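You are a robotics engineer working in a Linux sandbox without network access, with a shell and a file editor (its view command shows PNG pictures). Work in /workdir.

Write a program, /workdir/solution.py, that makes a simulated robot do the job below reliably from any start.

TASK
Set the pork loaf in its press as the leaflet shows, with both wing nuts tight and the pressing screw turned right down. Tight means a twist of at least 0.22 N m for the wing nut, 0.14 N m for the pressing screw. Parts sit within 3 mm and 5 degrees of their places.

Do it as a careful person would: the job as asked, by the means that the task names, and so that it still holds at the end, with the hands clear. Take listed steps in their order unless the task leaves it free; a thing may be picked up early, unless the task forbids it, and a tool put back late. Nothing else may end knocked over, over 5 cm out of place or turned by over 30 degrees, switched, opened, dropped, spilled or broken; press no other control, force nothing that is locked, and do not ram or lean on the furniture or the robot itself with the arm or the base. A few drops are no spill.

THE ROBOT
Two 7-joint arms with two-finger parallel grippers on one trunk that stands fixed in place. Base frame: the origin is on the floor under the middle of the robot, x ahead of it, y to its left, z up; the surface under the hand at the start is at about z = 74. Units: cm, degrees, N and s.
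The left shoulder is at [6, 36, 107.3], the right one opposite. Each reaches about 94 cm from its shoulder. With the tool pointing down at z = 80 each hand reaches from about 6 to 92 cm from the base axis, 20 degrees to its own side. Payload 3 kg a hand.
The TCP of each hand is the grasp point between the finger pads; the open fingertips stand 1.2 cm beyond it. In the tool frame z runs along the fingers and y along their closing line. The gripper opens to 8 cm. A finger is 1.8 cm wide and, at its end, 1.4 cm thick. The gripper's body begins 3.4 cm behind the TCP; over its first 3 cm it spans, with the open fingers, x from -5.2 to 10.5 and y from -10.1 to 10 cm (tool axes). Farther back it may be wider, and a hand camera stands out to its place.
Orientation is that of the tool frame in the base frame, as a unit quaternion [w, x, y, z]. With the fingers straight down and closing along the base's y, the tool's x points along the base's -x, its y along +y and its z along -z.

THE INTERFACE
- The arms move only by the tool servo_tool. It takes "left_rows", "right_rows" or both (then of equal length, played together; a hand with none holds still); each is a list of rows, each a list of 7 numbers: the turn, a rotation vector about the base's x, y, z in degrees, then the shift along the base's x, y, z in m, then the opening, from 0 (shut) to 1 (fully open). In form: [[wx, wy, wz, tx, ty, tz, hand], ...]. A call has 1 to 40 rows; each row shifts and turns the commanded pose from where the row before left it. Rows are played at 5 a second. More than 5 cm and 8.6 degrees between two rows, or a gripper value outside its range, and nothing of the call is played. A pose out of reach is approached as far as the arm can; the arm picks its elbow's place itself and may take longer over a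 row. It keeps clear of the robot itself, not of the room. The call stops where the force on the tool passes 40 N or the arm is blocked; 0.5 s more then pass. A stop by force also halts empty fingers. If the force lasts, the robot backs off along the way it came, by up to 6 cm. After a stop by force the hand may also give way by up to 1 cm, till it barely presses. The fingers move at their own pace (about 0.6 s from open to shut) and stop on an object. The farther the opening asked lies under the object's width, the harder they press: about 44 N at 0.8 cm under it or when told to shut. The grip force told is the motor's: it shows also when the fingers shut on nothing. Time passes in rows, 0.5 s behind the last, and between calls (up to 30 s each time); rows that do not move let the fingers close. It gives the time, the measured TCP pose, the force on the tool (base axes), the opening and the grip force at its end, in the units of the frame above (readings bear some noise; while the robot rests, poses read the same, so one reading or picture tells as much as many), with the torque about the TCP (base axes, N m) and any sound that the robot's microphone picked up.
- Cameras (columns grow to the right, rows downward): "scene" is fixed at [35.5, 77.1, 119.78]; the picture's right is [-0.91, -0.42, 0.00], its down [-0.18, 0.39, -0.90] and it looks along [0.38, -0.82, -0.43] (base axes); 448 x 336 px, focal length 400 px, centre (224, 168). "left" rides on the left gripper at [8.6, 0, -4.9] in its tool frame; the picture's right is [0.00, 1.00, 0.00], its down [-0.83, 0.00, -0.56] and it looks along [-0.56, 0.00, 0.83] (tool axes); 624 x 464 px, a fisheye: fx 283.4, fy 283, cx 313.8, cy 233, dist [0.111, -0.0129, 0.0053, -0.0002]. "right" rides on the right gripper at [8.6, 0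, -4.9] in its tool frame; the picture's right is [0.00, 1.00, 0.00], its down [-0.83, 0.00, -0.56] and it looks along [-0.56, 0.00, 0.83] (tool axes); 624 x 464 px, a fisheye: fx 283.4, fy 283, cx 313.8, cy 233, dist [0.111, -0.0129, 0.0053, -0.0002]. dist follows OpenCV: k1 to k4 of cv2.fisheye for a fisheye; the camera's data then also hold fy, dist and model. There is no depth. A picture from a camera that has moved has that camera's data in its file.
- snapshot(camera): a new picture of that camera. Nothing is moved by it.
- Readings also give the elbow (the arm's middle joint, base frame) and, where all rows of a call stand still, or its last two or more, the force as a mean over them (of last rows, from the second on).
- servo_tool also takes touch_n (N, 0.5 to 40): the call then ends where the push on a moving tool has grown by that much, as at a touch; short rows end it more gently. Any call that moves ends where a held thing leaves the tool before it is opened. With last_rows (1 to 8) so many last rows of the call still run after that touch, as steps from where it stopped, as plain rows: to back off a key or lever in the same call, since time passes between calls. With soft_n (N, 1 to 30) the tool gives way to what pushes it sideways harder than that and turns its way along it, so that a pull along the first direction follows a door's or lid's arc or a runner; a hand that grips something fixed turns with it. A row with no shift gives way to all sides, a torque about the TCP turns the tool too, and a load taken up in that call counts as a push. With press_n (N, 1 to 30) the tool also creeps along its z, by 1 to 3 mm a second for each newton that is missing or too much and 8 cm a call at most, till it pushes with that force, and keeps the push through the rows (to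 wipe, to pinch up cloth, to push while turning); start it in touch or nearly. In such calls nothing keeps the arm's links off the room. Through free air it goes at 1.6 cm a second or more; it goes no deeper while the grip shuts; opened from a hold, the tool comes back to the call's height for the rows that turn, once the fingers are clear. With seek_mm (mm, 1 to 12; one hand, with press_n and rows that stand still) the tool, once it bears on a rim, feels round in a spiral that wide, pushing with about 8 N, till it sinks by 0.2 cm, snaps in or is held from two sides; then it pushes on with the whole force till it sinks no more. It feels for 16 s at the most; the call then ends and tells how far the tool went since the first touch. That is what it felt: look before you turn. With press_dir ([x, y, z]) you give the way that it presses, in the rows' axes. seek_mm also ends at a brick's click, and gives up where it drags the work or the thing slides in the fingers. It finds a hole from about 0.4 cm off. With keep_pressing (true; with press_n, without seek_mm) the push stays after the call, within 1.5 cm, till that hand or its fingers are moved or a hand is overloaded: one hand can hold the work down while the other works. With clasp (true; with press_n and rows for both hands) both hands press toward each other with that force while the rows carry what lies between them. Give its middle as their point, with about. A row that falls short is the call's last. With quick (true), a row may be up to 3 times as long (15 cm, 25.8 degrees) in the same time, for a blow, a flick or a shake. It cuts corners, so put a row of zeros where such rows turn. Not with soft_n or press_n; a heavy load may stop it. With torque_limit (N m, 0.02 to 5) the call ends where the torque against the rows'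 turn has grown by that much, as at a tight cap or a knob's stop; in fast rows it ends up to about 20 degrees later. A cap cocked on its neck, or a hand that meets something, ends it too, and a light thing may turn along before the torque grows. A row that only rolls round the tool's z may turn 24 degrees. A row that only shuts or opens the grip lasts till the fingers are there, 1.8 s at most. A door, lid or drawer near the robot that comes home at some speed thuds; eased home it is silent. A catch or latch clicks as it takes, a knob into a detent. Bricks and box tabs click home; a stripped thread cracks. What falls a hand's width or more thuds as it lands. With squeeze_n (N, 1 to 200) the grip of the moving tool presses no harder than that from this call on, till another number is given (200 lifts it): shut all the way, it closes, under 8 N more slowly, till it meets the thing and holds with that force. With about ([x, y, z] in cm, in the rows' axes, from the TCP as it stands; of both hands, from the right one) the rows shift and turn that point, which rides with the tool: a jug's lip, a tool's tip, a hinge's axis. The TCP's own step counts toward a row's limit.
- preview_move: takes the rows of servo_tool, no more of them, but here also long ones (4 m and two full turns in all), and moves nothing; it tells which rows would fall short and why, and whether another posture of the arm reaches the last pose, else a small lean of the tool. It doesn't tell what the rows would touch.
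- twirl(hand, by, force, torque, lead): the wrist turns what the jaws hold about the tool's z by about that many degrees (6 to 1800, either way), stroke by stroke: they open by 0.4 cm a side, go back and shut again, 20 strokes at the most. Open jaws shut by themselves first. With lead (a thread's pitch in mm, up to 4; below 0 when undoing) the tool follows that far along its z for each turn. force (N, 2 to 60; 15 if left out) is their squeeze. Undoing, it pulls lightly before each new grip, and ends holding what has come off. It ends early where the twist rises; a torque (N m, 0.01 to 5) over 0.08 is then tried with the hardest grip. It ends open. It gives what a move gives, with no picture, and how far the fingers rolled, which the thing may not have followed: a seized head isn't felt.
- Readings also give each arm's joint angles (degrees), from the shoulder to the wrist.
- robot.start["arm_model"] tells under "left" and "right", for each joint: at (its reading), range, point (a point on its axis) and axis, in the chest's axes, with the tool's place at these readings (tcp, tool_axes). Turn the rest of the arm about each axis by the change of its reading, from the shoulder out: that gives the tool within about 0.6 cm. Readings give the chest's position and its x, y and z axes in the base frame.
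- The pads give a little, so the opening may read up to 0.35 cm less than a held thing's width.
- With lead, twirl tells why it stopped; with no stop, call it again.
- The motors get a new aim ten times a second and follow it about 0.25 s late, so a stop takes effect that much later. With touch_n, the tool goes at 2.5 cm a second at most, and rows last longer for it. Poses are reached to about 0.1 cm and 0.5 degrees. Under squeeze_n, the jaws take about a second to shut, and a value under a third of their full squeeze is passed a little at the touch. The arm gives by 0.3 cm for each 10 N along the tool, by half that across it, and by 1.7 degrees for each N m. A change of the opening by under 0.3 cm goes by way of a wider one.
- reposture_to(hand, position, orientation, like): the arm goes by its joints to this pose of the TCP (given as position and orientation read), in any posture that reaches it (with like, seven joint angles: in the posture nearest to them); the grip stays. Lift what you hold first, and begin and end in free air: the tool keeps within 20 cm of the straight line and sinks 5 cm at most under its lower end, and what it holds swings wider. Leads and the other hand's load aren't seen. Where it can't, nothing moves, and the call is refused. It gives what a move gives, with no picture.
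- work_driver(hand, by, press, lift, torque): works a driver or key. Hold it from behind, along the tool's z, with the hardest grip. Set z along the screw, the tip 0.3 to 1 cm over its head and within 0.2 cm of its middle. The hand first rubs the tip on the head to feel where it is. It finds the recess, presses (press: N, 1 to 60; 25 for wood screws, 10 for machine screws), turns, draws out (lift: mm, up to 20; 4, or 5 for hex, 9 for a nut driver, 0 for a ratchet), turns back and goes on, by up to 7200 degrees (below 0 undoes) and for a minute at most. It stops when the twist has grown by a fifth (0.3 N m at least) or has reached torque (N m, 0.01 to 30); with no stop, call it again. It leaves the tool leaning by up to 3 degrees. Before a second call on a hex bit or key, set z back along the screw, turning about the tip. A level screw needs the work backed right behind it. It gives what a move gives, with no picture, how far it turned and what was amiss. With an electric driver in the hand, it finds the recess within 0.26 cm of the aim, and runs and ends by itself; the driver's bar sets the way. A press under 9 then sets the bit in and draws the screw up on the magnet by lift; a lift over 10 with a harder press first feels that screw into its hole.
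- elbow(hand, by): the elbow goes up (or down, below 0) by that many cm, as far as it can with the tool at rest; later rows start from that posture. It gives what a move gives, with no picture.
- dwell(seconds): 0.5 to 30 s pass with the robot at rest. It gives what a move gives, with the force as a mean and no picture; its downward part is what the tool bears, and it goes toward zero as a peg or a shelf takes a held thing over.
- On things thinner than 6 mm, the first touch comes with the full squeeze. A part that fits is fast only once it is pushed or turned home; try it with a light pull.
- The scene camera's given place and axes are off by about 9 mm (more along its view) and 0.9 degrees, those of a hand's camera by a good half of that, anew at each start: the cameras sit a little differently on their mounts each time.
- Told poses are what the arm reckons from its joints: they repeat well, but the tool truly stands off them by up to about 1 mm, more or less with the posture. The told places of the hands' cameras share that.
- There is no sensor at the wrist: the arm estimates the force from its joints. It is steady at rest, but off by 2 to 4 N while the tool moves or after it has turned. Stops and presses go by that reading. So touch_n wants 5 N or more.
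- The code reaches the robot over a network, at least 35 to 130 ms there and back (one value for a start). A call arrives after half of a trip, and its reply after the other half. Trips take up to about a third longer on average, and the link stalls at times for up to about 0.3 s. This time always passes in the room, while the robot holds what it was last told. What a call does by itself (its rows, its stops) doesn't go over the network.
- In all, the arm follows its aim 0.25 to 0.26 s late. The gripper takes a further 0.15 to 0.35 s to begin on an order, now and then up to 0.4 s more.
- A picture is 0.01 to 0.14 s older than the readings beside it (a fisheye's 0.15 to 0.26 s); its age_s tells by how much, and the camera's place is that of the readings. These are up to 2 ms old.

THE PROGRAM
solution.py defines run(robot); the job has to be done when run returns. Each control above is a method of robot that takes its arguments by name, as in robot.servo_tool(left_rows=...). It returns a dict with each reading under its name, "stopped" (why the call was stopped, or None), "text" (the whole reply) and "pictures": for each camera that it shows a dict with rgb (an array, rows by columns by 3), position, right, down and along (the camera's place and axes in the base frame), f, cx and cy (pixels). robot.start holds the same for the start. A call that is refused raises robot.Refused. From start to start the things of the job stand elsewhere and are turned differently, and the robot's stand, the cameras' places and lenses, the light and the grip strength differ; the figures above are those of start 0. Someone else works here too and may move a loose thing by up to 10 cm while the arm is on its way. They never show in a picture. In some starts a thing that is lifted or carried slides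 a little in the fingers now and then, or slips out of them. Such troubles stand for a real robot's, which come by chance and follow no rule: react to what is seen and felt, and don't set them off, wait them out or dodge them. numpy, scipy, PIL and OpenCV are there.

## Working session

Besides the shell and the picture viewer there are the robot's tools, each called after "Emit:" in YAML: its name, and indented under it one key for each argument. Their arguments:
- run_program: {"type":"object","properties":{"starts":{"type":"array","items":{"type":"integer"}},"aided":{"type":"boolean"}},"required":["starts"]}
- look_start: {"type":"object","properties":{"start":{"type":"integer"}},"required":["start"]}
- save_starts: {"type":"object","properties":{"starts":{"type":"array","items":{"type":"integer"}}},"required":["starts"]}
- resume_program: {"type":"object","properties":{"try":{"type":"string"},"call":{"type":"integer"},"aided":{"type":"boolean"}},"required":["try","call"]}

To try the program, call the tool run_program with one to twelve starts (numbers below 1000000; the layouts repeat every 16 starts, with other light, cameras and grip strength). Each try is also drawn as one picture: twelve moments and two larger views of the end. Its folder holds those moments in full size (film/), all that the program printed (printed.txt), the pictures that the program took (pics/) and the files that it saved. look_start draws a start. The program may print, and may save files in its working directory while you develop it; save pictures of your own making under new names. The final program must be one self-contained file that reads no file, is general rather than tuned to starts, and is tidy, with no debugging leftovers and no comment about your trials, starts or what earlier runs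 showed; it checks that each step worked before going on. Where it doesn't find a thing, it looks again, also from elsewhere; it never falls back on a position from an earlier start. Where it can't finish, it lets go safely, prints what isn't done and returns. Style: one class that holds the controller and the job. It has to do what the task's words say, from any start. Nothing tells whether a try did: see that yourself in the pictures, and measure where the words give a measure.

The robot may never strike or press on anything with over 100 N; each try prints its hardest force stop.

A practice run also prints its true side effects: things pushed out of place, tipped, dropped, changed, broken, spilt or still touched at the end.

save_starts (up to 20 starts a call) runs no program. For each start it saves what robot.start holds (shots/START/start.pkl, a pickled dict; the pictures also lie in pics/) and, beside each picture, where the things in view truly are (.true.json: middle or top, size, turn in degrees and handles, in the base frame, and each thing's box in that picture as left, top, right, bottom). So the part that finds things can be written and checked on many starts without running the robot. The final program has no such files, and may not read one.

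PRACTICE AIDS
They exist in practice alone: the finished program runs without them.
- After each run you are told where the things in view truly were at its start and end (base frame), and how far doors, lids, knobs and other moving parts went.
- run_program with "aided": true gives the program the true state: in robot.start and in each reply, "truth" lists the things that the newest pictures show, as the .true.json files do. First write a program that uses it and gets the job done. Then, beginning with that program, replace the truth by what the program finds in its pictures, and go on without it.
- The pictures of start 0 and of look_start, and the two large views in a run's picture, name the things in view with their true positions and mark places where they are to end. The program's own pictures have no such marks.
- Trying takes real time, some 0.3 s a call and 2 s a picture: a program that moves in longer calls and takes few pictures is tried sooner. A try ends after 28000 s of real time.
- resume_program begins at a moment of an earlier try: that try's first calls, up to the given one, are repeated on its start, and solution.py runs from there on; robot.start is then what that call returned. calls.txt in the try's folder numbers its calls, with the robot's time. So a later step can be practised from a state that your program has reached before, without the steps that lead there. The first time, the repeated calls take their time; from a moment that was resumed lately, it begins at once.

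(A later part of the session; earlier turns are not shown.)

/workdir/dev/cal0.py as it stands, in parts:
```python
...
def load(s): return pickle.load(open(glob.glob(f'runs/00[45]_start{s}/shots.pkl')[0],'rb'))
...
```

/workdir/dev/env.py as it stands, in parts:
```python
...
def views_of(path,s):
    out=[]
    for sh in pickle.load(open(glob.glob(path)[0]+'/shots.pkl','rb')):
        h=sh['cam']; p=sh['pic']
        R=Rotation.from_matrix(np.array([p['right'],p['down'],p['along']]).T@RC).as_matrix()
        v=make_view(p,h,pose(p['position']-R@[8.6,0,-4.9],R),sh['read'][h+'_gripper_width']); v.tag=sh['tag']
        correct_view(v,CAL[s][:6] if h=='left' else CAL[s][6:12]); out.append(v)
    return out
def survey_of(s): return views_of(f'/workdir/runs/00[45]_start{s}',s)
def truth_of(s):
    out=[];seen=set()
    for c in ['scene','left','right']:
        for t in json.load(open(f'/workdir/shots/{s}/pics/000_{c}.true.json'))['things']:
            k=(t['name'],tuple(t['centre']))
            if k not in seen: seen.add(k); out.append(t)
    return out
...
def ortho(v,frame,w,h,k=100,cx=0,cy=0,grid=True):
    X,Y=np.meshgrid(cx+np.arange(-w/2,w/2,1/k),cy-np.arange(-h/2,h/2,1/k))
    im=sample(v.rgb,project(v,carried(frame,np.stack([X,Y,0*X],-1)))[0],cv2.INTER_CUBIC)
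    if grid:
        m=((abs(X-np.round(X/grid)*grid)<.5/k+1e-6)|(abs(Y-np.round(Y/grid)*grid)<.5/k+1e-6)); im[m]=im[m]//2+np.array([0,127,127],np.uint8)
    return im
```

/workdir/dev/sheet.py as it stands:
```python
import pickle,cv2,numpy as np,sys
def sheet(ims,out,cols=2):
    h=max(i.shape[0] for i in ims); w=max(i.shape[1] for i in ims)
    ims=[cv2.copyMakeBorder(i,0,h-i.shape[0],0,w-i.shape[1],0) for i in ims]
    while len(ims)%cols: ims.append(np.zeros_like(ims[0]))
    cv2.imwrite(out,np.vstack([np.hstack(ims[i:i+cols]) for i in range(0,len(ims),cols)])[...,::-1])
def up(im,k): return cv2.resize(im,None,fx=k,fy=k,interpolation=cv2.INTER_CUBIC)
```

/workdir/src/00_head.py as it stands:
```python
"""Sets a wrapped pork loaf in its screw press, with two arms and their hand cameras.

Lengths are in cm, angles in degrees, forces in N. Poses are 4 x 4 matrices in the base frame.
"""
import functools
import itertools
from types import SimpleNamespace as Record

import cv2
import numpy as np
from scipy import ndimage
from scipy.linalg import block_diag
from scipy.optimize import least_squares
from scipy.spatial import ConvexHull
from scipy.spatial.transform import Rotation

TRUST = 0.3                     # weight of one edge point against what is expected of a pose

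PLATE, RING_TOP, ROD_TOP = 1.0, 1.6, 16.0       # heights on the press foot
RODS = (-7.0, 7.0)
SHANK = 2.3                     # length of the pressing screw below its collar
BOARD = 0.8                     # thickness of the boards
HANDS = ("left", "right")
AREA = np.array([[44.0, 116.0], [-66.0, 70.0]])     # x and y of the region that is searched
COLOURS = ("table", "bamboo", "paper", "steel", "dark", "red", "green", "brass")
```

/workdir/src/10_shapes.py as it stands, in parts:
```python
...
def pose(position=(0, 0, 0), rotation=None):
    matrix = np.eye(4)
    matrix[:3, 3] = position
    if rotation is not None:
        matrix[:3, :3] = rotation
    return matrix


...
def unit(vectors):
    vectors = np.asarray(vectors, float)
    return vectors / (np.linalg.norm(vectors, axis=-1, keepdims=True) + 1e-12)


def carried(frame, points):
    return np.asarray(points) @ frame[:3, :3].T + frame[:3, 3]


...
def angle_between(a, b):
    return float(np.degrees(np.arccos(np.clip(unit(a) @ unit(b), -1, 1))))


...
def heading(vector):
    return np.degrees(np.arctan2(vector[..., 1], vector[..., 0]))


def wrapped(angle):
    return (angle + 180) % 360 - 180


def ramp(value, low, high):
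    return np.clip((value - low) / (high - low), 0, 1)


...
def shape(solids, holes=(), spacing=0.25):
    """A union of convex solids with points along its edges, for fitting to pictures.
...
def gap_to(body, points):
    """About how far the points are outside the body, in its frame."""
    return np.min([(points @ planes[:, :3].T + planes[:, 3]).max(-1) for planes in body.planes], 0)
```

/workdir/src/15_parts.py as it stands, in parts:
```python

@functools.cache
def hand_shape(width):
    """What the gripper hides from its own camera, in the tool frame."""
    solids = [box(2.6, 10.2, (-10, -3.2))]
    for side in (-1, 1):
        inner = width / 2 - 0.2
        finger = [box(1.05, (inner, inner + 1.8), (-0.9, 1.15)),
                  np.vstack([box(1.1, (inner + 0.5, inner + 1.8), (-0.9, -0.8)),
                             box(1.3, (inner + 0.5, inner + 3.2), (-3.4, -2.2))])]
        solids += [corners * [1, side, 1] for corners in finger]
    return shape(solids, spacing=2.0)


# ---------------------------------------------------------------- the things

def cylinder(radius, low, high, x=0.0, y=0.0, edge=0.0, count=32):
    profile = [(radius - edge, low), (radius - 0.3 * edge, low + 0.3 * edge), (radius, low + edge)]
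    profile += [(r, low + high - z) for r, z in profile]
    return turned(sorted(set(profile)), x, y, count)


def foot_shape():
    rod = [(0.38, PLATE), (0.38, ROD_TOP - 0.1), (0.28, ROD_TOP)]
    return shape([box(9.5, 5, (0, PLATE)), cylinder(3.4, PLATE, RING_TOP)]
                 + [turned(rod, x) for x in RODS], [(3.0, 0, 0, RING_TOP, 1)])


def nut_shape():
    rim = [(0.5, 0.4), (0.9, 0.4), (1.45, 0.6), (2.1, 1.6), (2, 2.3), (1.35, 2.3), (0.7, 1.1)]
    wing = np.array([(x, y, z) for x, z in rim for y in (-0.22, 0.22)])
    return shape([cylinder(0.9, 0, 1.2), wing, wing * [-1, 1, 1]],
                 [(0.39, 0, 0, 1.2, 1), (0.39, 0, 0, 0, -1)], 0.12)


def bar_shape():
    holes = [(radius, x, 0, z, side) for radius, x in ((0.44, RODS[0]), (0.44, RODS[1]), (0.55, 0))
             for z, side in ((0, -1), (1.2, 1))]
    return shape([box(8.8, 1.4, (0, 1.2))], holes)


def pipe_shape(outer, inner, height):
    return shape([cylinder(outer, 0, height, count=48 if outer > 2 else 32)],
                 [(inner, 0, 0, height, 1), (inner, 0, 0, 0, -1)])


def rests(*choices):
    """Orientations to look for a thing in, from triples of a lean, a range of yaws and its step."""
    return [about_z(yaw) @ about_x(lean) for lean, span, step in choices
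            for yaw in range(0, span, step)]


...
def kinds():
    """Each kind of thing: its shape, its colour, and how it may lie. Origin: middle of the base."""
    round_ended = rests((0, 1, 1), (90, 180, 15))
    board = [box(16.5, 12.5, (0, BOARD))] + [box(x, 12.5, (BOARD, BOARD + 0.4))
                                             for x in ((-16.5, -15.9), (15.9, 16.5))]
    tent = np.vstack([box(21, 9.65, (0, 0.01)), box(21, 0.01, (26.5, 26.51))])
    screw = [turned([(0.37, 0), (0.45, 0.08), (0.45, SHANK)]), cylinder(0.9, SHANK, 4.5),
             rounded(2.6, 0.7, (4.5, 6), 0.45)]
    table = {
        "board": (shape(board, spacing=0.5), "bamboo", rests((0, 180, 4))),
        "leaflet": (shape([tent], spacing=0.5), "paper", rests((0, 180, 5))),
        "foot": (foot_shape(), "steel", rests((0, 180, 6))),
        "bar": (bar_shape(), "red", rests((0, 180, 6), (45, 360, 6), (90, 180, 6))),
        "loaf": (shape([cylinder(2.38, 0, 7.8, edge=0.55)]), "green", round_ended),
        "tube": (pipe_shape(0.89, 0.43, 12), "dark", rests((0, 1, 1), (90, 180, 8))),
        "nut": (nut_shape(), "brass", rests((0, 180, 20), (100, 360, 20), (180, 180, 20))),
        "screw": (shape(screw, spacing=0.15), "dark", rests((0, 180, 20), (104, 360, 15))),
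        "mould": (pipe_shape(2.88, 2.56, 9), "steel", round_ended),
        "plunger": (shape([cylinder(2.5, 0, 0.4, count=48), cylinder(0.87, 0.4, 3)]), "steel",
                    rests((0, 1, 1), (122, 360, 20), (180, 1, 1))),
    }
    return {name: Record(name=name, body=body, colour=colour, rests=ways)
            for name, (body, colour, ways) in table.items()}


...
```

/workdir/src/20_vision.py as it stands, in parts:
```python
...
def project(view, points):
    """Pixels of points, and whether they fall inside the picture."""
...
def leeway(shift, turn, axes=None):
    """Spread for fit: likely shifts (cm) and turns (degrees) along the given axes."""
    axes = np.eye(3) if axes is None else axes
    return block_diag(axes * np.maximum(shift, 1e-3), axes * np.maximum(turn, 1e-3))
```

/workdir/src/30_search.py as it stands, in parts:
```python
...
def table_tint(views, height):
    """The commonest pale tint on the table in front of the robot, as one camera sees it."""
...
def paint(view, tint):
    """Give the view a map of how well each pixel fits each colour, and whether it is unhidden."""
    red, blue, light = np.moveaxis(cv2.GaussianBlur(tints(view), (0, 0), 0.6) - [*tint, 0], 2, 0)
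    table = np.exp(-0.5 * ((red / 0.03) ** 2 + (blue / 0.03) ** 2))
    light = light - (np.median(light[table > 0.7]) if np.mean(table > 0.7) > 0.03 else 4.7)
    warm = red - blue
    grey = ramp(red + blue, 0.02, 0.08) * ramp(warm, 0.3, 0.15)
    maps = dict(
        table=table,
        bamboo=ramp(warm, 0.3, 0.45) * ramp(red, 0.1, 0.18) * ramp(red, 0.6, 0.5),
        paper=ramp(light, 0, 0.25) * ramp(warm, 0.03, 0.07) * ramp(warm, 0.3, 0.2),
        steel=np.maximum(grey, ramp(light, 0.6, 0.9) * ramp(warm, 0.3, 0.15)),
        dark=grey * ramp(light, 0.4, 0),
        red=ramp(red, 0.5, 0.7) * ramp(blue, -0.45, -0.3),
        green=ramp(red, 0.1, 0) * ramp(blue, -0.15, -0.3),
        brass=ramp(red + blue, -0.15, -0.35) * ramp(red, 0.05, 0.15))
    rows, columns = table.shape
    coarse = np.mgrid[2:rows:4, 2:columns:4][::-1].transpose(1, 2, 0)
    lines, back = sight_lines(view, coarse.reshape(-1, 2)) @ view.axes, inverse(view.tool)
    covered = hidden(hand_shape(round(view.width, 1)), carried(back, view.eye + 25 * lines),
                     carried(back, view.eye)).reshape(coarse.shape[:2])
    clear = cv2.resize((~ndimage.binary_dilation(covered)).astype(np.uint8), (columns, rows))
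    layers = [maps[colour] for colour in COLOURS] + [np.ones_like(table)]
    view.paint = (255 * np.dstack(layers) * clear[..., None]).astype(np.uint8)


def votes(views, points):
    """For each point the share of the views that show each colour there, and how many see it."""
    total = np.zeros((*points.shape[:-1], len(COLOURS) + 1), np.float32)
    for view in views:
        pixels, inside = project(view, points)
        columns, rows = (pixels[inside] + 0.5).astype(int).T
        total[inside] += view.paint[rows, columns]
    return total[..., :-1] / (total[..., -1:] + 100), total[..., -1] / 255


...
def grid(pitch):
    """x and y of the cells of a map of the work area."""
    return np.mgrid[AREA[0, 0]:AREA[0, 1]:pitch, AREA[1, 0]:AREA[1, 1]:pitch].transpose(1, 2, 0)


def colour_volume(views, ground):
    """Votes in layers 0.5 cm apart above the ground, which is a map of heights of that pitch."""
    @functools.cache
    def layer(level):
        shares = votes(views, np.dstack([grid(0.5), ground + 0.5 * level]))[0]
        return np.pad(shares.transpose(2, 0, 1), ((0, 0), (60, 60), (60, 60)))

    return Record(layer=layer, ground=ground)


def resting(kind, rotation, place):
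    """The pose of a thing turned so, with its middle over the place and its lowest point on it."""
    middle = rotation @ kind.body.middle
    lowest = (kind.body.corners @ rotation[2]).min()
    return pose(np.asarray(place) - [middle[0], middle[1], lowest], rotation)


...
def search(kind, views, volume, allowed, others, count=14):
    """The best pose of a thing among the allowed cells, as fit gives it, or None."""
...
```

View /workdir/v/a.png

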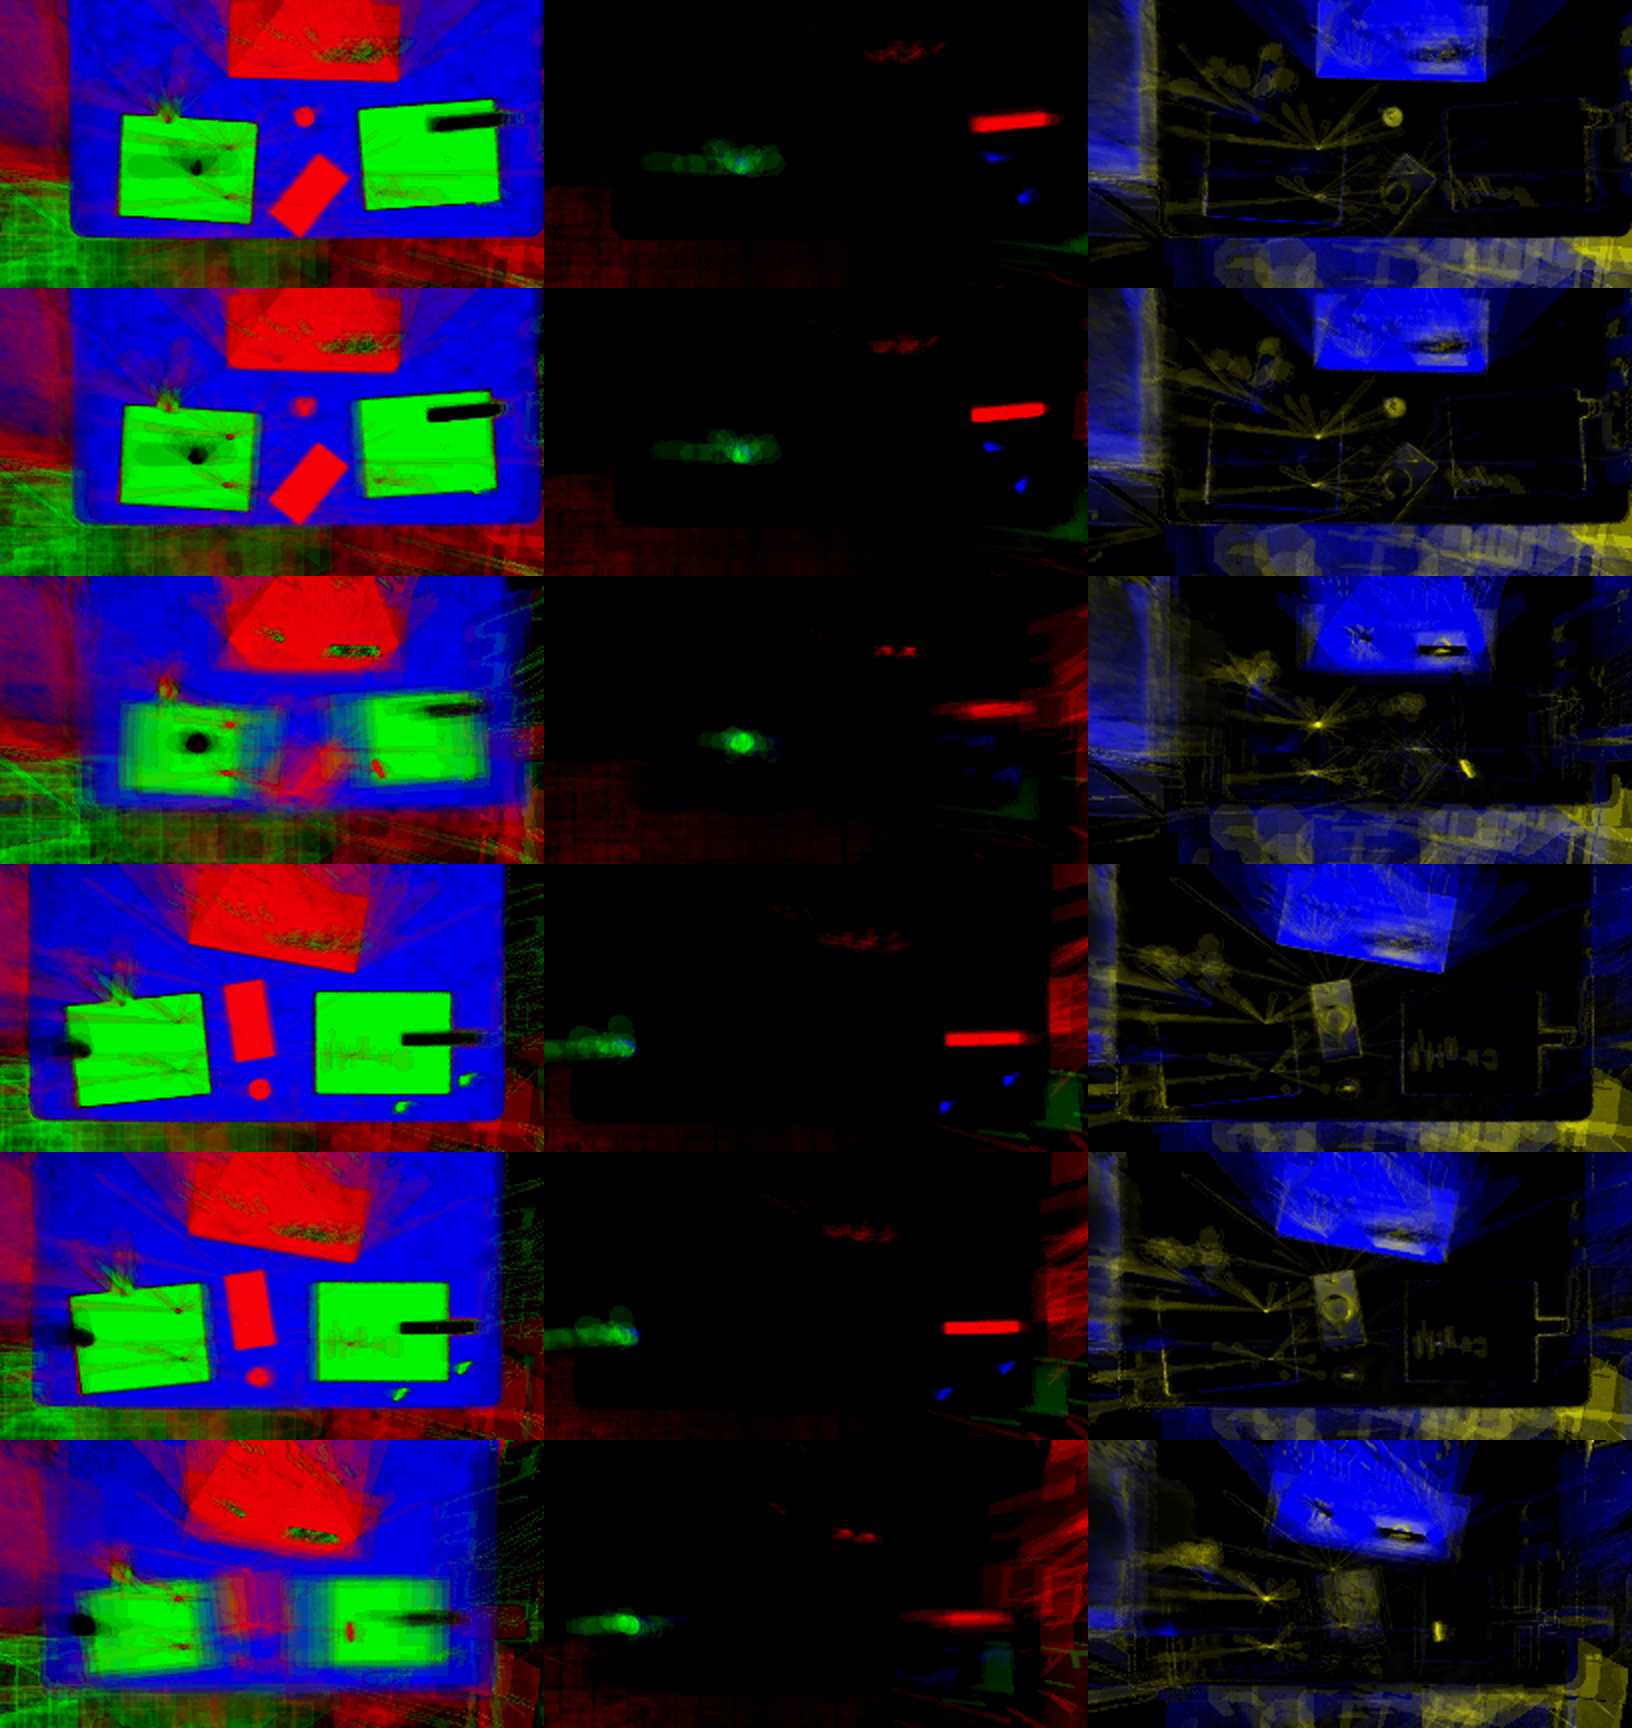

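```bash
cd /workdir && python3 - <<'E'
s=open('src/00_head.py').read()
s=s.replace('[-66.0, 70.0]','[-72.0, 76.0]').replace('"steel", "dark"','"steel", "foreign", "dark"')
open('src/00_head.py','w').write(s)
s=open('src/30_search.py').read()
s=s.replace('''    rows, columns = table.shape
''','''    maps["foreign"] = 1 - np.max([maps[name] for name in ("table", "bamboo", "red", "green")], 0)
    rows, columns = table.shape
''')
s=s.replace('''def colour_volume(''','''def cells_of(points, pitch):
    """Map indices of points."""
    cells = np.round((np.asarray(points)[..., :2] - AREA[:, 0]) / pitch).astype(int)
    cells = np.clip(cells, 0, np.ceil(np.diff(AREA).ravel() / pitch).astype(int) - 1)
    return cells[..., 0], cells[..., 1]


def fill_outline(image, points, pitch, value):
    """Raise the cells under the convex hull of the points to a value."""
    corners = np.round((points[:, 1::-1] - AREA[::-1, 0]) / pitch * 16).astype(np.int32)
    patch = cv2.fillConvexPoly(np.zeros(image.shape, np.uint8), cv2.convexHull(corners), 1, shift=4)
    image[patch > 0] = np.maximum(image[patch > 0], value)


def table_top(views, height):
    """How far each cell of a 0.5 cm map lies inside the table's edge."""
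    places = grid(0.5)
    shares = votes(views, np.dstack([places, np.full(places.shape[:2], height)]))[0]
    bare = ndimage.binary_opening(shares[..., COLOURS.index("table")] > 0.55, np.ones((3, 3)))
    labels, count = ndimage.label(bare)
    large = np.bincount(labels.ravel(), minlength=count + 1) > 600
    top = np.zeros(bare.shape, np.uint8)
    fill_outline(top, places[bare & large[labels]], 0.5, 1)
    return 0.5 * (ndimage.distance_transform_edt(top) - ndimage.distance_transform_edt(1 - top))


def colour_volume(''')
open('src/30_search.py','w').write(s)
s=open('src/15_parts.py').read()
s=s.replace('(pipe_shape(2.88, 2.56, 9), "steel"','(pipe_shape(2.88, 2.56, 9), "foreign"')
open('src/15_parts.py','w').write(s)
E
cat > dev/t_search.py <<'E'
import sys; sys.path.insert(0,'/workdir/dev')
from env import *
NAME={'press foot':'foot','steel mould':'mould','wrapped pork loaf':'loaf','press plunger':'plunger','cross bar':'bar','spacer tube':'tube','wing nut':'nut','pressing screw':'screw','bamboo board':'board'}
def find_all(V):
    tint={h:table_tint([v for v in V if v.hand==h],74) for h in HANDS}
    for v in V: paint(v,tint[v.hand])
    inside=table_top(V,74.)
    ground=np.full(inside.shape,74.); vol=colour_volume(V,ground); things=[]; taken=np.zeros(inside.shape,np.uint8)
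    for name in ['board','board','leaflet','foot','bar','loaf','tube','tube','nut','nut','screw','mould','plunger']:
        k=kinds()[name]; t0=time.time()
        allowed=(inside>0)&(ndimage.distance_transform_edt(1-taken)>(2 if name!='board' else 15) if taken.any() else True)
        others=[(t.kind.body,t.frame) for t in things if t.kind.name not in('board','nut')]
        r=search(k,V,vol,allowed,others,3 if name in('board','leaflet','foot') else 14)
        if r is None: print('none',name); continue
        r.kind=k; r.t=time.time()-t0; things.append(r)
        if name=='board':
            fill_outline(ground,carried(r.frame,k.body.corners),.5,74.8) if len(things)==0 else None
        fill_outline(taken,carried(r.frame,k.body.corners),.5,1)
        if len(things)==2:
            ground=ground+.8*taken; vol=colour_volume(V,ground); taken[:]=0
    return things,inside
if __name__=='__main__':
  for s in map(int,sys.argv[1:]):
    V=survey_of(s); t0=time.time(); things,inside=find_all(V); T=truth_of(s); out=[]
    for r in things:
        c=carried(r.frame,r.kind.body.middle); ts=[t for t in T if NAME.get(t['name'],'leaflet')==r.kind.name]
        tilt=angle_between(r.frame[:3,2],[0,0,1])
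        if ts:
            t=min(ts,key=lambda t:np.linalg.norm(c-t['centre'])); e=np.linalg.norm((c-t['centre'])[:2 if r.kind.name=='board' else 3]); dt=min(abs(tilt-t['tilt']),abs(180-tilt-t['tilt']))
            dy=wrapped(2*(heading(r.frame[:3,0])-t['yaw']))/2 if r.kind.name in('board','foot','bar','nut','screw') else 0
            out.append('%s %.2f/%.2f'%(r.kind.name,r.score,r.merit)+(' !e%.1f t%.0f y%.0f'%(e,dt,dy) if e>.25 or dt>3 or abs(dy)>5 else ''))
        else: out.append('%s %.2f/%.2f (%.0f,%.0f,%.1f)'%(r.kind.name,r.score,r.merit,*r.frame[:3,3]))
    print(s,'%.0fs'%(time.time()-t0),' | '.join(out),flush=True)
    pickle.dump(([(r.kind.name,r.frame) for r in things],inside),open(f'/workdir/dev/found{s}.pkl','wb'))
E
export OMP_NUM_THREADS=1 OPENBLAS_NUM_THREADS=1; (python3 dev/t_search.py 0 1 2 3 4 5 6 7 > /tmp/o1 2>&1 &  python3 dev/t_search.py 8 9 10 11 12 13 14 15 > /tmp/o2 2>&1; wait; cat /tmp/o1 /tmp/o2)
```

```text
0 21s board 0.69/0.67 | board 0.63/0.57 | leaflet 0.26/0.50 (108,-2,74.0) | foot 0.61/0.66 | bar 0.82/0.78 !e0.1 t3 y0 | loaf 0.55/0.65 | tube 0.73/0.47 | tube 0.62/0.61 | nut 0.59/0.70 | nut 0.59/0.70 | screw 0.44/0.52 !e0.2 t5 y2 | mould 0.33/0.52 !e19.4 t90 y0 | plunger 0.78/0.71 !e2.4 t1 y0
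1 20s board 0.74/0.58 | board 0.69/0.57 | leaflet 0.80/0.52 (107,-7,74.7) | foot 0.66/0.67 | bar 0.82/0.71 | loaf 0.62/0.63 | tube 0.79/0.70 | tube 0.77/0.54 | nut 0.67/0.79 | nut 0.67/0.67 | screw 0.75/0.55 | mould 0.22/0.46 !e34.4 t87 y0 | plunger 0.72/0.75
2 18s board 0.65/0.58 | board 0.71/0.55 | leaflet 0.82/0.51 | foot 0.66/0.62 | bar 0.83/0.71 | loaf 0.61/0.69 | tube 0.84/0.58 | tube 0.80/0.68 | nut 0.62/0.75 | nut 0.61/0.72 | screw 0.70/0.53 | mould 0.00/0.52 !e62.9 t90 y0 | plunger 0.77/0.73
3 16s board 0.70/0.63 | board 0.65/0.61 | leaflet 0.97/0.48 (98,-5,74.1) | foot 0.68/0.62 | bar 0.87/0.75 | loaf 0.58/0.57 | tube 0.81/0.53 | tube 0.77/0.65 | nut 0.64/0.71 | nut 0.60/0.77 | screw 0.67/0.55 | mould 0.18/0.44 !e18.5 t84 y0 | plunger 0.18/0.43 !e55.1 t52 y0
4 19s board 0.71/0.63 | board 0.57/0.54 | leaflet 0.59/0.50 (102,23,73.6) | foot 0.67/0.67 | bar 0.91/0.83 | loaf 0.66/0.57 | tube 0.82/0.39 | tube 0.74/0.59 | nut 0.63/0.83 | nut 0.58/0.57 | screw 0.68/0.38 | mould 0.32/0.55 !e47.0 t87 y0 | plunger 0.72/0.75
5 19s board 0.69/0.63 | board 0.67/0.59 | leaflet 0.40/0.45 (102,-1,74.9) | foot 0.60/0.67 | bar 0.73/0.75 | loaf 0.63/0.65 | tube 0.78/0.57 | tube 0.79/0.43 | nut 0.56/0.71 | nut 0.57/0.63 | screw 0.63/0.57 | mould 0.39/0.45 !e40.6 t81 y0 | plunger 0.53/0.74
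6 22s board 0.73/0.64 | board 0.65/0.57 | leaflet 0.42/0.52 (111,8,74.6) | foot 0.65/0.64 | bar 0.87/0.80 | loaf 0.66/0.66 | tube 0.83/0.60 | tube 0.85/0.44 | nut 0.67/0.81 | nut 0.65/0.71 | screw 0.62/0.52 | mould 0.39/0.52 !e36.5 t76 y0 | plunger 0.66/0.71
7 21s board 0.70/0.58 !e60.8 t0 y8 | board 0.69/0.59 | leaflet 0.69/0.53 (106,-9,74.0) | foot 0.68/0.64 | bar 0.85/0.76 | loaf 0.64/0.66 | tube 0.80/0.61 | tube 0.78/0.42 | nut 0.63/0.79 | nut 0.62/0.83 | screw 0.69/0.52 | mould 0.57/0.47 | plunger 0.53/0.78
8 21s board 0.68/0.64 | board 0.66/0.56 | leaflet 0.15/0.54 (103,7,73.8) | foot 0.67/0.64 | bar 0.82/0.65 | loaf 0.58/0.65 | tube 0.78/0.59 | tube 0.81/0.40 | nut 0.63/0.79 | nut 0.60/0.62 | screw 0.62/0.46 | mould 0.36/0.54 !e27.6 t89 y0 | plunger 0.74/0.71
9 21s board 0.71/0.62 | board 0.69/0.55 | leaflet 0.30/0.51 (108,-6,73.9) | foot 0.67/0.65 | bar 0.79/0.80 | loaf 0.64/0.68 | tube 0.80/0.65 | tube 0.80/0.54 | nut 0.64/0.84 | nut 0.65/0.76 | screw 0.66/0.56 | mould 0.37/0.51 !e40.6 t59 y0 | plunger 0.78/0.77
10 20s board 0.69/0.59 | board 0.63/0.59 !e0.3 t0 y0 | leaflet 0.51/0.53 (104,3,74.7) | foot 0.62/0.63 | bar 0.79/0.74 !e0.3 t2 y-0 | loaf 0.70/0.50 | tube 0.83/0.52 | tube 0.76/0.65 | nut 0.61/0.79 !e0.3 t1 y-0 | nut 0.59/0.74 !e0.3 t1 y-1 | screw 0.65/0.53 !e0.3 t0 y0 | mould 0.41/0.46 !e54.0 t74 y0 | plunger 0.68/0.73
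11 20s board 0.72/0.62 | board 0.68/0.59 | leaflet 0.33/0.50 (107,-2,74.2) | foot 0.63/0.66 | bar 0.82/0.74 | loaf 0.68/0.63 | tube 0.80/0.60 | tube 0.78/0.46 | nut 0.61/0.66 | nut 0.60/0.69 | screw 0.60/0.58 | mould 0.35/0.52 !e26.0 t89 y0 | plunger 0.63/0.71
12 17s board 0.70/0.59 | board 0.62/0.56 | leaflet 0.65/0.51 (103,-5,73.9) | foot 0.68/0.64 | bar 0.84/0.77 | loaf 0.57/0.68 | tube 0.80/0.59 | tube 0.83/0.47 | nut 0.61/0.73 | nut 0.63/0.66 | screw 0.71/0.51 | mould 0.00/0.50 !e63.6 t77 y0 | plunger 0.82/0.67 !e2.5 t2 y0
13 21s board 0.65/0.62 | board 0.70/0.57 | leaflet 0.28/0.51 (107,2,73.7) | foot 0.67/0.67 | bar 0.88/0.77 | loaf 0.65/0.61 | tube 0.78/0.60 | tube 0.83/0.39 | nut 0.67/0.80 | nut 0.66/0.81 | screw 0.66/0.45 | mould 0.38/0.50 !e28.6 t77 y0 | plunger 0.76/0.77
14 23s board 0.67/0.59 | board 0.65/0.58 | leaflet 0.31/0.52 (109,4,74.0) | foot 0.65/0.60 | bar 0.81/0.76 !e0.0 t4 y0 | loaf 0.53/0.69 | tube 0.79/0.66 | tube 0.85/0.42 | nut 0.63/0.71 | nut 0.56/0.86 | screw 0.60/0.43 | mould 0.36/0.53 !e30.5 t87 y0 | plunger 0.77/0.70
15 19s board 0.66/0.61 | board 0.67/0.56 | leaflet 0.64/0.51 (102,3,74.5) | foot 0.66/0.68 | bar 0.77/0.83 | loaf 0.51/0.60 | tube 0.81/0.47 | tube 0.81/0.20 | nut 0.62/0.79 | nut 0.60/0.71 | screw 0.64/0.53 | mould 0.13/0.46 !e91.6 t11 y0 | plunger 0.79/0.74
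```

```bash
cd /workdir && python3 - <<'E'
s=open('src/00_head.py').read()
s=s.replace('"paper", ','')
open('src/00_head.py','w').write(s)
s=open('src/15_parts.py').read()
s=s.replace('"paper", rests((0, 180, 5))','"steel", rests((0, 180, 3))')
open('src/15_parts.py','w').write(s)
s=open('src/30_search.py').read()
s=s.replace('''        paper=ramp(light, 0, 0.25) * ramp(warm, 0.03, 0.07) * ramp(warm, 0.3, 0.2),
''','')
s=s.replace('''def votes(views, points):
    """For each point the share of the views that show each colour there, and how many see it."""
    total = np.zeros((*points.shape[:-1], len(COLOURS) + 1), np.float32)
    for view in views:
        pixels, inside = project(view, points)
        columns, rows = (pixels[inside] + 0.5).astype(int).T
        total[inside] += view.paint[rows, columns]
    return total[..., :-1] / (total[..., -1:] + 100), total[..., -1] / 255
''','''def blotted(view, others):
    """A copy of the view in which these things hide what lies behind them."""
    clear = np.ones(view.paint.shape[:2], np.uint8)
    for body, frame in others:
        for corners in body.solids:
            shares = np.linspace(0, 1, 5)[:, None, None]
            points = (corners * shares + np.roll(corners, 1, 0) * (1 - shares)).reshape(-1, 3)
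            pixels = np.clip(project(view, carried(frame, points))[0], -2000, 2000)
            cv2.fillConvexPoly(clear, cv2.convexHull(pixels.round().astype(np.int32)), 0)
    return Record(**{**vars(view), "paint": view.paint * cv2.erode(clear, None)[..., None]})


def votes(views, points):
    """For each point the share of the views that show each colour there, and how many see it."""
    total = np.zeros((*points.shape[:-1], len(COLOURS) + 1), np.float32)
    for view in views:
        pixels, inside = project(view, points)
        columns, rows = (pixels[inside] + 0.5).astype(int).T
        total[inside] += view.paint[rows, columns]
    return total[..., :-1] / np.maximum(total[..., -1:], 3 * 255), total[..., -1] / 255
''')
a=s.index('def colour_volume('); b=s.index('def resting(')
s=s[:a]+s[b:]
a=s.index('@functools.cache\ndef probes')
s=s[:a]+'''@functools.cache
def probes(name):
    """Points in a thing, and points beside it; of a large thing only those near its base."""
    body = kinds()[name].body
    low, high = body.corners.min(0) - 2, body.corners.max(0) + 2
    if body.radius > 12:
        low[2], high[2] = 0, 1
    points = np.random.default_rng(0).uniform(low, high, (20000, 3))
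    gaps, count = gap_to(body, points), int(40 + 12 * body.radius)
    return points[gaps < -0.1][:count], points[(gaps > 0.6) & (gaps < 2)][:count]


def proposals(kind, views, ground, allowed, count):
    """The poses in which the thing covers most of its colour and leaves least of it beside it.

    ground and allowed are maps of 0.5 cm pitch. Gives up to count poses for each lean.
    """
    @functools.cache
    def layer(level):
        shares = votes(views, np.dstack([grid(0.5), ground + 0.5 * level]))[0]
        return np.pad(shares[..., COLOURS.index(kind.colour)], 60)

    (rows, columns), found, chosen = allowed.shape, [], []
    for rotation in kind.rests:
        frame, merit = resting(kind, rotation, (0, 0, 0)), np.zeros((rows, columns), np.float32)
        for points, weight in zip(probes(kind.name), (1, -0.7)):
            cells = np.round(carried(frame, points) * 2).astype(int)
            cells = cells[cells[:, 2] >= 0]
            for x, y, level in cells + [60, 60, 0]:
                level -= level % 2 * (level > 6)
                merit += weight / len(cells) * layer(level)[x:x + rows, y:y + columns]
        merit *= allowed
        peaks = np.argwhere((merit == ndimage.maximum_filter(merit, 5)) & (merit > 0.08))
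        found += [(merit[x, y], np.array([x, y]), rotation) for x, y in peaks]
    found.sort(key=lambda item: -item[0])
    for merit, cell, rotation in found[:3000]:
        rivals = [np.linalg.norm(spot - cell) for _, spot, other in chosen
                  if abs(other[2, 2] - rotation[2, 2]) < 0.05]
        if merit > 0.4 * found[0][0] and len(rivals) < count and sum(np.less(rivals, 6)) < 3:
            chosen.append((merit, cell, rotation))
    return [(merit, resting(kind, rotation, [*grid(0.5)[x, y], ground[x, y]]))
            for merit, (x, y), rotation in chosen]


def nearest_views(views, point, count):
    """The nearest views in which the point is not hidden by the hand."""
    showing = [view for view in views if votes([view], point[None])[1][0] > 0.5]
    return sorted(showing, key=lambda view: np.linalg.norm(view.eye - point))[:count]


def search(kind, views, ground, allowed, others):
    """The best pose of a thing among the allowed cells, as fit gives it, or None."""
    large = kind.body.radius > 12
    lean, best = 0.3 if large else 8, None
    clear = [blotted(view, others) for view in views]
    for merit, frame in proposals(kind, clear, ground, allowed, 3 if large else 8):
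        near = nearest_views(views, carried(frame, kind.body.middle * [1, 1, not large]), 7)
        found = fit(kind.body, frame, near, leeway([0.7, 0.7, 0.3], [lean, lean, 8]), others)
        found = fit(kind.body, found.frame, near, leeway([0.2] * 3, [lean / 2] * 2 + [4]), others)
        corners = carried(found.frame, kind.body.corners)
        support = (corners[:, 2] - ground[cells_of(corners, 0.5)]).min()
        found.merit = found.score + 0.3 * merit
        if -1.2 < support < 1.5 and len(near) > 1 and (best is None or found.merit > best.merit):
            best = found
    return best
'''
open('src/30_search.py','w').write(s)
s=open('dev/t_search.py').read()
s=s.replace("vol=colour_volume(V,ground); ","").replace("search(k,V,vol,allowed,others,3 if name in('board','leaflet','foot') else 14)","search(k,V,ground,allowed,others)").replace("'screw','mould','plunger']","'screw','plunger','mould']").replace("not in('board','nut')","not in('board',)")
s=s.replace("'%s %.2f/%.2f'%(r.kind.name,r.score,r.merit)","'%s %.2f'%(r.kind.name[:3],r.score)").replace("' | '.join","' '.join").replace("""'%s %.2f/%.2f (%.0f,%.0f,%.1f)'%(r.kind.name,r.score,r.merit,*r.frame[:3,3])""","""'%s %.2f (%.0f,%.0f,%.1f)'%(r.kind.name[:3],r.score,*r.frame[:3,3])""")
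open('dev/t_search.py','w').write(s)
E
export OMP_NUM_THREADS=1 OPENBLAS_NUM_THREADS=1; (python3 dev/t_search.py 0 1 2 3 4 5 6 7 > /tmp/o1 2>&1 &  python3 dev/t_search.py 8 9 10 11 12 13 14 15 > /tmp/o2 2>&1; wait; cat /tmp/o1 /tmp/o2)
```

```text
0 26s boa 0.69 boa 0.63 lea 0.79 (102,0,74.2) foo 0.63 bar 0.82 !e0.1 t3 y0 loa 0.55 tub 0.73 tub 0.62 nut 0.59 nut 0.59 scr 0.45 !e0.2 t5 y1 plu 0.72 mou 0.24 !e89.5 t77 y0
1 25s boa 0.74 boa 0.69 lea 0.73 (107,-7,74.6) foo 0.66 bar 0.83 loa 0.63 tub 0.79 tub 0.79 nut 0.68 nut 0.67 scr 0.75 plu 0.72 mou 0.78
2 26s boa 0.65 boa 0.71 lea 0.80 foo 0.67 bar 0.83 loa 0.61 tub 0.81 tub 0.83 nut 0.63 nut 0.60 scr 0.69 plu 0.77 mou 0.82
3 24s boa 0.70 boa 0.65 lea 0.68 (98,-5,74.1) foo 0.67 bar 0.87 loa 0.58 tub 0.78 tub 0.80 nut 0.65 nut 0.61 scr 0.67 plu 0.74 mou 0.22 !e90.2 t76 y0
4 25s boa 0.71 boa 0.57 lea 0.69 (102,19,74.0) foo 0.67 bar 0.91 loa 0.66 tub 0.82 tub 0.74 nut 0.63 nut 0.56 scr 0.68 !e0.2 t3 y-1 plu 0.72 mou 0.55
5 24s boa 0.69 boa 0.67 lea 0.62 (102,-0,74.2) foo 0.60 bar 0.73 loa 0.62 tub 0.78 tub 0.79 nut 0.56 nut 0.57 scr 0.63 plu 0.53 mou 0.70
6 26s boa 0.73 boa 0.65 lea 0.68 (99,10,74.1) foo 0.65 bar 0.87 loa 0.67 tub 0.84 tub 0.85 nut 0.66 nut 0.65 scr 0.62 plu 0.66 mou 0.38 !e45.0 t75 y0
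7 23s boa 0.70 !e60.8 t0 y8 boa 0.69 lea 0.74 (106,-9,73.9) foo 0.67 bar 0.85 loa 0.64 tub 0.81 tub 0.77 nut 0.63 nut 0.61 scr 0.70 plu 0.53 mou 0.57
8 27s boa 0.68 boa 0.66 lea 0.67 (98,10,74.1) foo 0.67 bar 0.82 loa 0.60 tub 0.78 tub 0.81 nut 0.62 !e0.3 t1 y-0 nut 0.60 scr 0.61 plu 0.74 mou 0.73
9 25s boa 0.71 boa 0.69 lea 0.67 (102,-3,74.1) foo 0.65 bar 0.79 loa 0.64 tub 0.79 tub 0.80 nut 0.63 nut 0.65 scr 0.66 plu 0.78 mou 0.74
10 26s boa 0.63 !e0.3 t0 y0 boa 0.69 lea 0.67 (103,3,74.3) foo 0.62 bar 0.79 !e0.3 t2 y-0 loa 0.70 tub 0.84 tub 0.76 nut 0.61 !e0.3 t1 y-0 nut 0.59 !e0.3 t1 y-1 scr 0.65 !e0.3 t0 y0 plu 0.68 mou 0.81
11 24s boa 0.72 boa 0.68 lea 0.65 (103,-2,74.3) foo 0.63 bar 0.82 loa 0.68 tub 0.80 tub 0.77 nut 0.61 nut 0.62 scr 0.60 plu 0.62 mou 0.34 !e27.9 t88 y0
12 24s boa 0.70 boa 0.62 lea 0.70 (102,-5,74.1) foo 0.65 bar 0.84 loa 0.58 tub 0.83 tub 0.79 nut 0.63 nut 0.61 scr 0.71 plu 0.72 mou 0.75
13 26s boa 0.70 boa 0.65 lea 0.69 (102,0,74.0) foo 0.66 bar 0.88 loa 0.66 tub 0.78 tub 0.83 nut 0.66 nut 0.66 scr 0.65 plu 0.76 mou 0.64
14 26s boa 0.67 boa 0.65 lea 0.70 (103,6,74.1) foo 0.65 bar 0.81 !e0.0 t4 y0 loa 0.53 tub 0.79 tub 0.86 nut 0.64 nut 0.56 scr 0.60 plu 0.77 mou 0.37 !e24.1 t87 y0
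15 24s boa 0.66 boa 0.67 lea 0.77 (102,3,74.3) foo 0.66 bar 0.77 loa 0.51 tub 0.82 tub 0.68 nut 0.61 nut 0.59 scr 0.63 plu 0.79 mou 0.27 !e86.2 t89 y0
```

```bash
cd /workdir && python3 - <<'E'
s=open('src/00_head.py').read()
s=s.replace('"foreign", ','"edge", ')
open('src/00_head.py','w').write(s)
s=open('src/15_parts.py').read()
s=s.replace('(pipe_shape(2.88, 2.56, 9), "foreign", round_ended)','(pipe_shape(2.88, 2.56, 9), "edge", rests((0, 1, 1), (12, 360, 45), (90, 180, 10)))')
open('src/15_parts.py','w').write(s)
s=open('src/30_search.py').read()
s=s.replace('''    maps["foreign"] = 1 - np.max([maps[name] for name in ("table", "bamboo", "red", "green")], 0)
''','')
s=s.replace('''        red=ramp(red, 0.5''','''        edge=cv2.GaussianBlur(ramp(slope, 3, 10), (0, 0), 1.5),
        red=ramp(red, 0.5''')
s=s.replace('''    warm = red - blue
''','''    warm, slope = red - blue, np.sqrt(view.tensor[..., 0] + view.tensor[..., 2])
''')
s=s.replace('''    """Points in a thing, and points beside it; of a large thing only those near its base."""
    body = kinds()[name].body
''','''    """Points in a thing, and points beside it; of a large thing only those near its base.

    A mirror-like thing has no colour of its own, so its points are put on its edges.
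    """
    body, random = kinds()[name].body, np.random.default_rng(0)
''').replace('''np.random.default_rng(0).uniform(low''','''random.uniform(low''').replace('''    return points[gaps < -0.1][:count], points[(gaps > 0.6) & (gaps < 2)][:count]
''','''    own = body.points[body.sharp] if kinds()[name].colour == "edge" else points[gaps < -0.1]
    return random.permutation(own)[:count], points[(gaps > 0.6) & (gaps < 2)][:count]
''')
open('src/30_search.py','w').write(s)
E
export OMP_NUM_THREADS=1 OPENBLAS_NUM_THREADS=1; (python3 dev/t_search.py 0 1 2 3 4 5 6 7 > /tmp/o1 2>&1 &  python3 dev/t_search.py 8 9 10 11 12 13 14 15 > /tmp/o2 2>&1; wait; cat /tmp/o1 /tmp/o2 | sed 's/boa.*plu/plu/')
```

```text
0 26s plu 0.73 mou 0.69
1 26s plu 0.72 mou 0.78
2 27s plu 0.77 mou 0.82
3 29s plu 0.74 mou 0.74
4 30s plu 0.72 mou 0.56
5 29s plu 0.53 mou 0.70
6 29s plu 0.66 mou 0.79
7 26s plu 0.53 mou 0.57
8 27s plu 0.74 mou 0.73
9 26s plu 0.78 mou 0.77
10 31s plu 0.69 mou 0.82
11 33s plu 0.63 mou 0.76
12 27s plu 0.72 mou 0.75
13 32s plu 0.76 mou 0.64
14 28s plu 0.77 mou 0.69
15 26s plu 0.79 mou 0.73
```

```bash
cd /workdir
python3 - <<'E'
import pickle
for r in ('002_start0','003_start3','006_start3'):
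    print(r,[(s['tag'],s['cam']) for s in pickle.load(open(f'/workdir/runs/{r}/shots.pkl','rb'))])
E
ls runs/006_start3 runs/006_start3/film
```

```text
002_start0 [('leaf', 'right'), ('leaf1', 'right'), ('leaf2', 'right'), ('leaf3', 'right'), ('leaf4', 'right'), ('foot', 'right'), ('foot2', 'right'), ('screw', 'right'), ('nut', 'right'), ('nut2', 'right'), ('bar', 'right'), ('plunger', 'left'), ('mould', 'left'), ('spacer', 'left'), ('loaf', 'left')]
003_start3 [('hand_y', 'right'), ('hand_x', 'right'), ('hand_x2', 'right'), ('hand_45', 'right'), ('screw_a', 'right'), ('screw_b', 'right'), ('screw_c', 'right'), ('foot_a', 'right'), ('rod_a', 'right'), ('rod_b', 'right'), ('foot_b', 'right'), ('nut_a', 'right'), ('nut_b', 'right'), ('nut_c', 'right'), ('pl_a', 'left'), ('pl_b', 'left'), ('loaf_a', 'left'), ('mould_a', 'left'), ('end', 'right')]
006_start3 [('nut_in', 'right'), ('nut_hover', 'right'), ('nut_touch', 'right'), ('nut_on', 'right'), ('nut_on2', 'right'), ('ring', 'right'), ('end', 'right')]
runs/006_start3:
calls.txt
film
film.png
pics
printed.txt
shots.pkl
solution.py

runs/006_start3/film:
00_0s.png
01_11s.png
02_16s.png
03_28s.png
04_36s.png
05_49s.png
06_57s.png
07_74s.png
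08_83s.png
09_131s.png
10_141s.png
11_150s.png
```

```bash
cd /workdir && cat > /tmp/a.py <<'E'
import sys; sys.path.insert(0,'dev')
from env import *
S=pickle.load(open('runs/003_start3/shots.pkl','rb'))
V=views_of('runs/003_start3',3)
ims=[]
for sh,v in list(zip(S,V))[:4]:
    p=np.array(sh['read']['left_position']); q=sh['read']['left_orientation']; R=Rotation.from_quat([*q[1:],q[0]]).as_matrix()
    print(sh['tag'],p,R.round(2).tolist(),v.eye,sh['read']['left_joint angles'],sh['read']['left_elbow'])
    d=unit((p-v.eye)*[1,1,0]); F=pose(p,np.column_stack([np.cross(d,[0,0,1]),[0,0,1],-d]))
    ims.append(ortho(v,F,36,30,k=20,cy=12,grid=2))
sheet(ims,'v/a.png',2)
E
python3 /tmp/a.py
```

```text
hand_y [ 49.92  12.06 108.04] [[-1.0, 0.0, 0.0], [0.0, 1.0, 0.0], [0.0, 0.0, -1.0]] [ 50.03 -21.83 118.2 ] [15.0, -8.7, 13.1, 126.8, 2.2, 61.6, 26.9] [8.6, 33.4, 139.81]
hand_x [ 50.07  11.94 108.09] [[-0.0, 1.0, -0.0], [1.0, 0.0, -0.0], [0.0, -0.0, -1.0]] [ 49.94 -21.75 118.24] [20.6, -8.1, 7.8, 126.4, 1.3, 61.9, -62.2] [9.0, 33.71, 139.69]
hand_x2 [ 50.11  11.91 108.07] [[0.0, -1.0, -0.0], [-1.0, -0.0, 0.01], [-0.01, -0.0, -1.0]] [ 49.94 -21.76 118.24] [8.8, -8.5, 19.2, 126.3, 2.9, 61.9, 116.5] [8.61, 32.89, 139.72]
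hand_45 [ 49.91  11.93 107.94] [[-0.71, -0.7, -0.0], [-0.7, 0.71, 0.0], [-0.0, 0.0, -1.0]] [ 49.93 -21.76 118.24] [11.8, -8.6, 16.3, 126.8, 2.7, 61.6, 71.4] [8.6, 33.1, 139.7]
```

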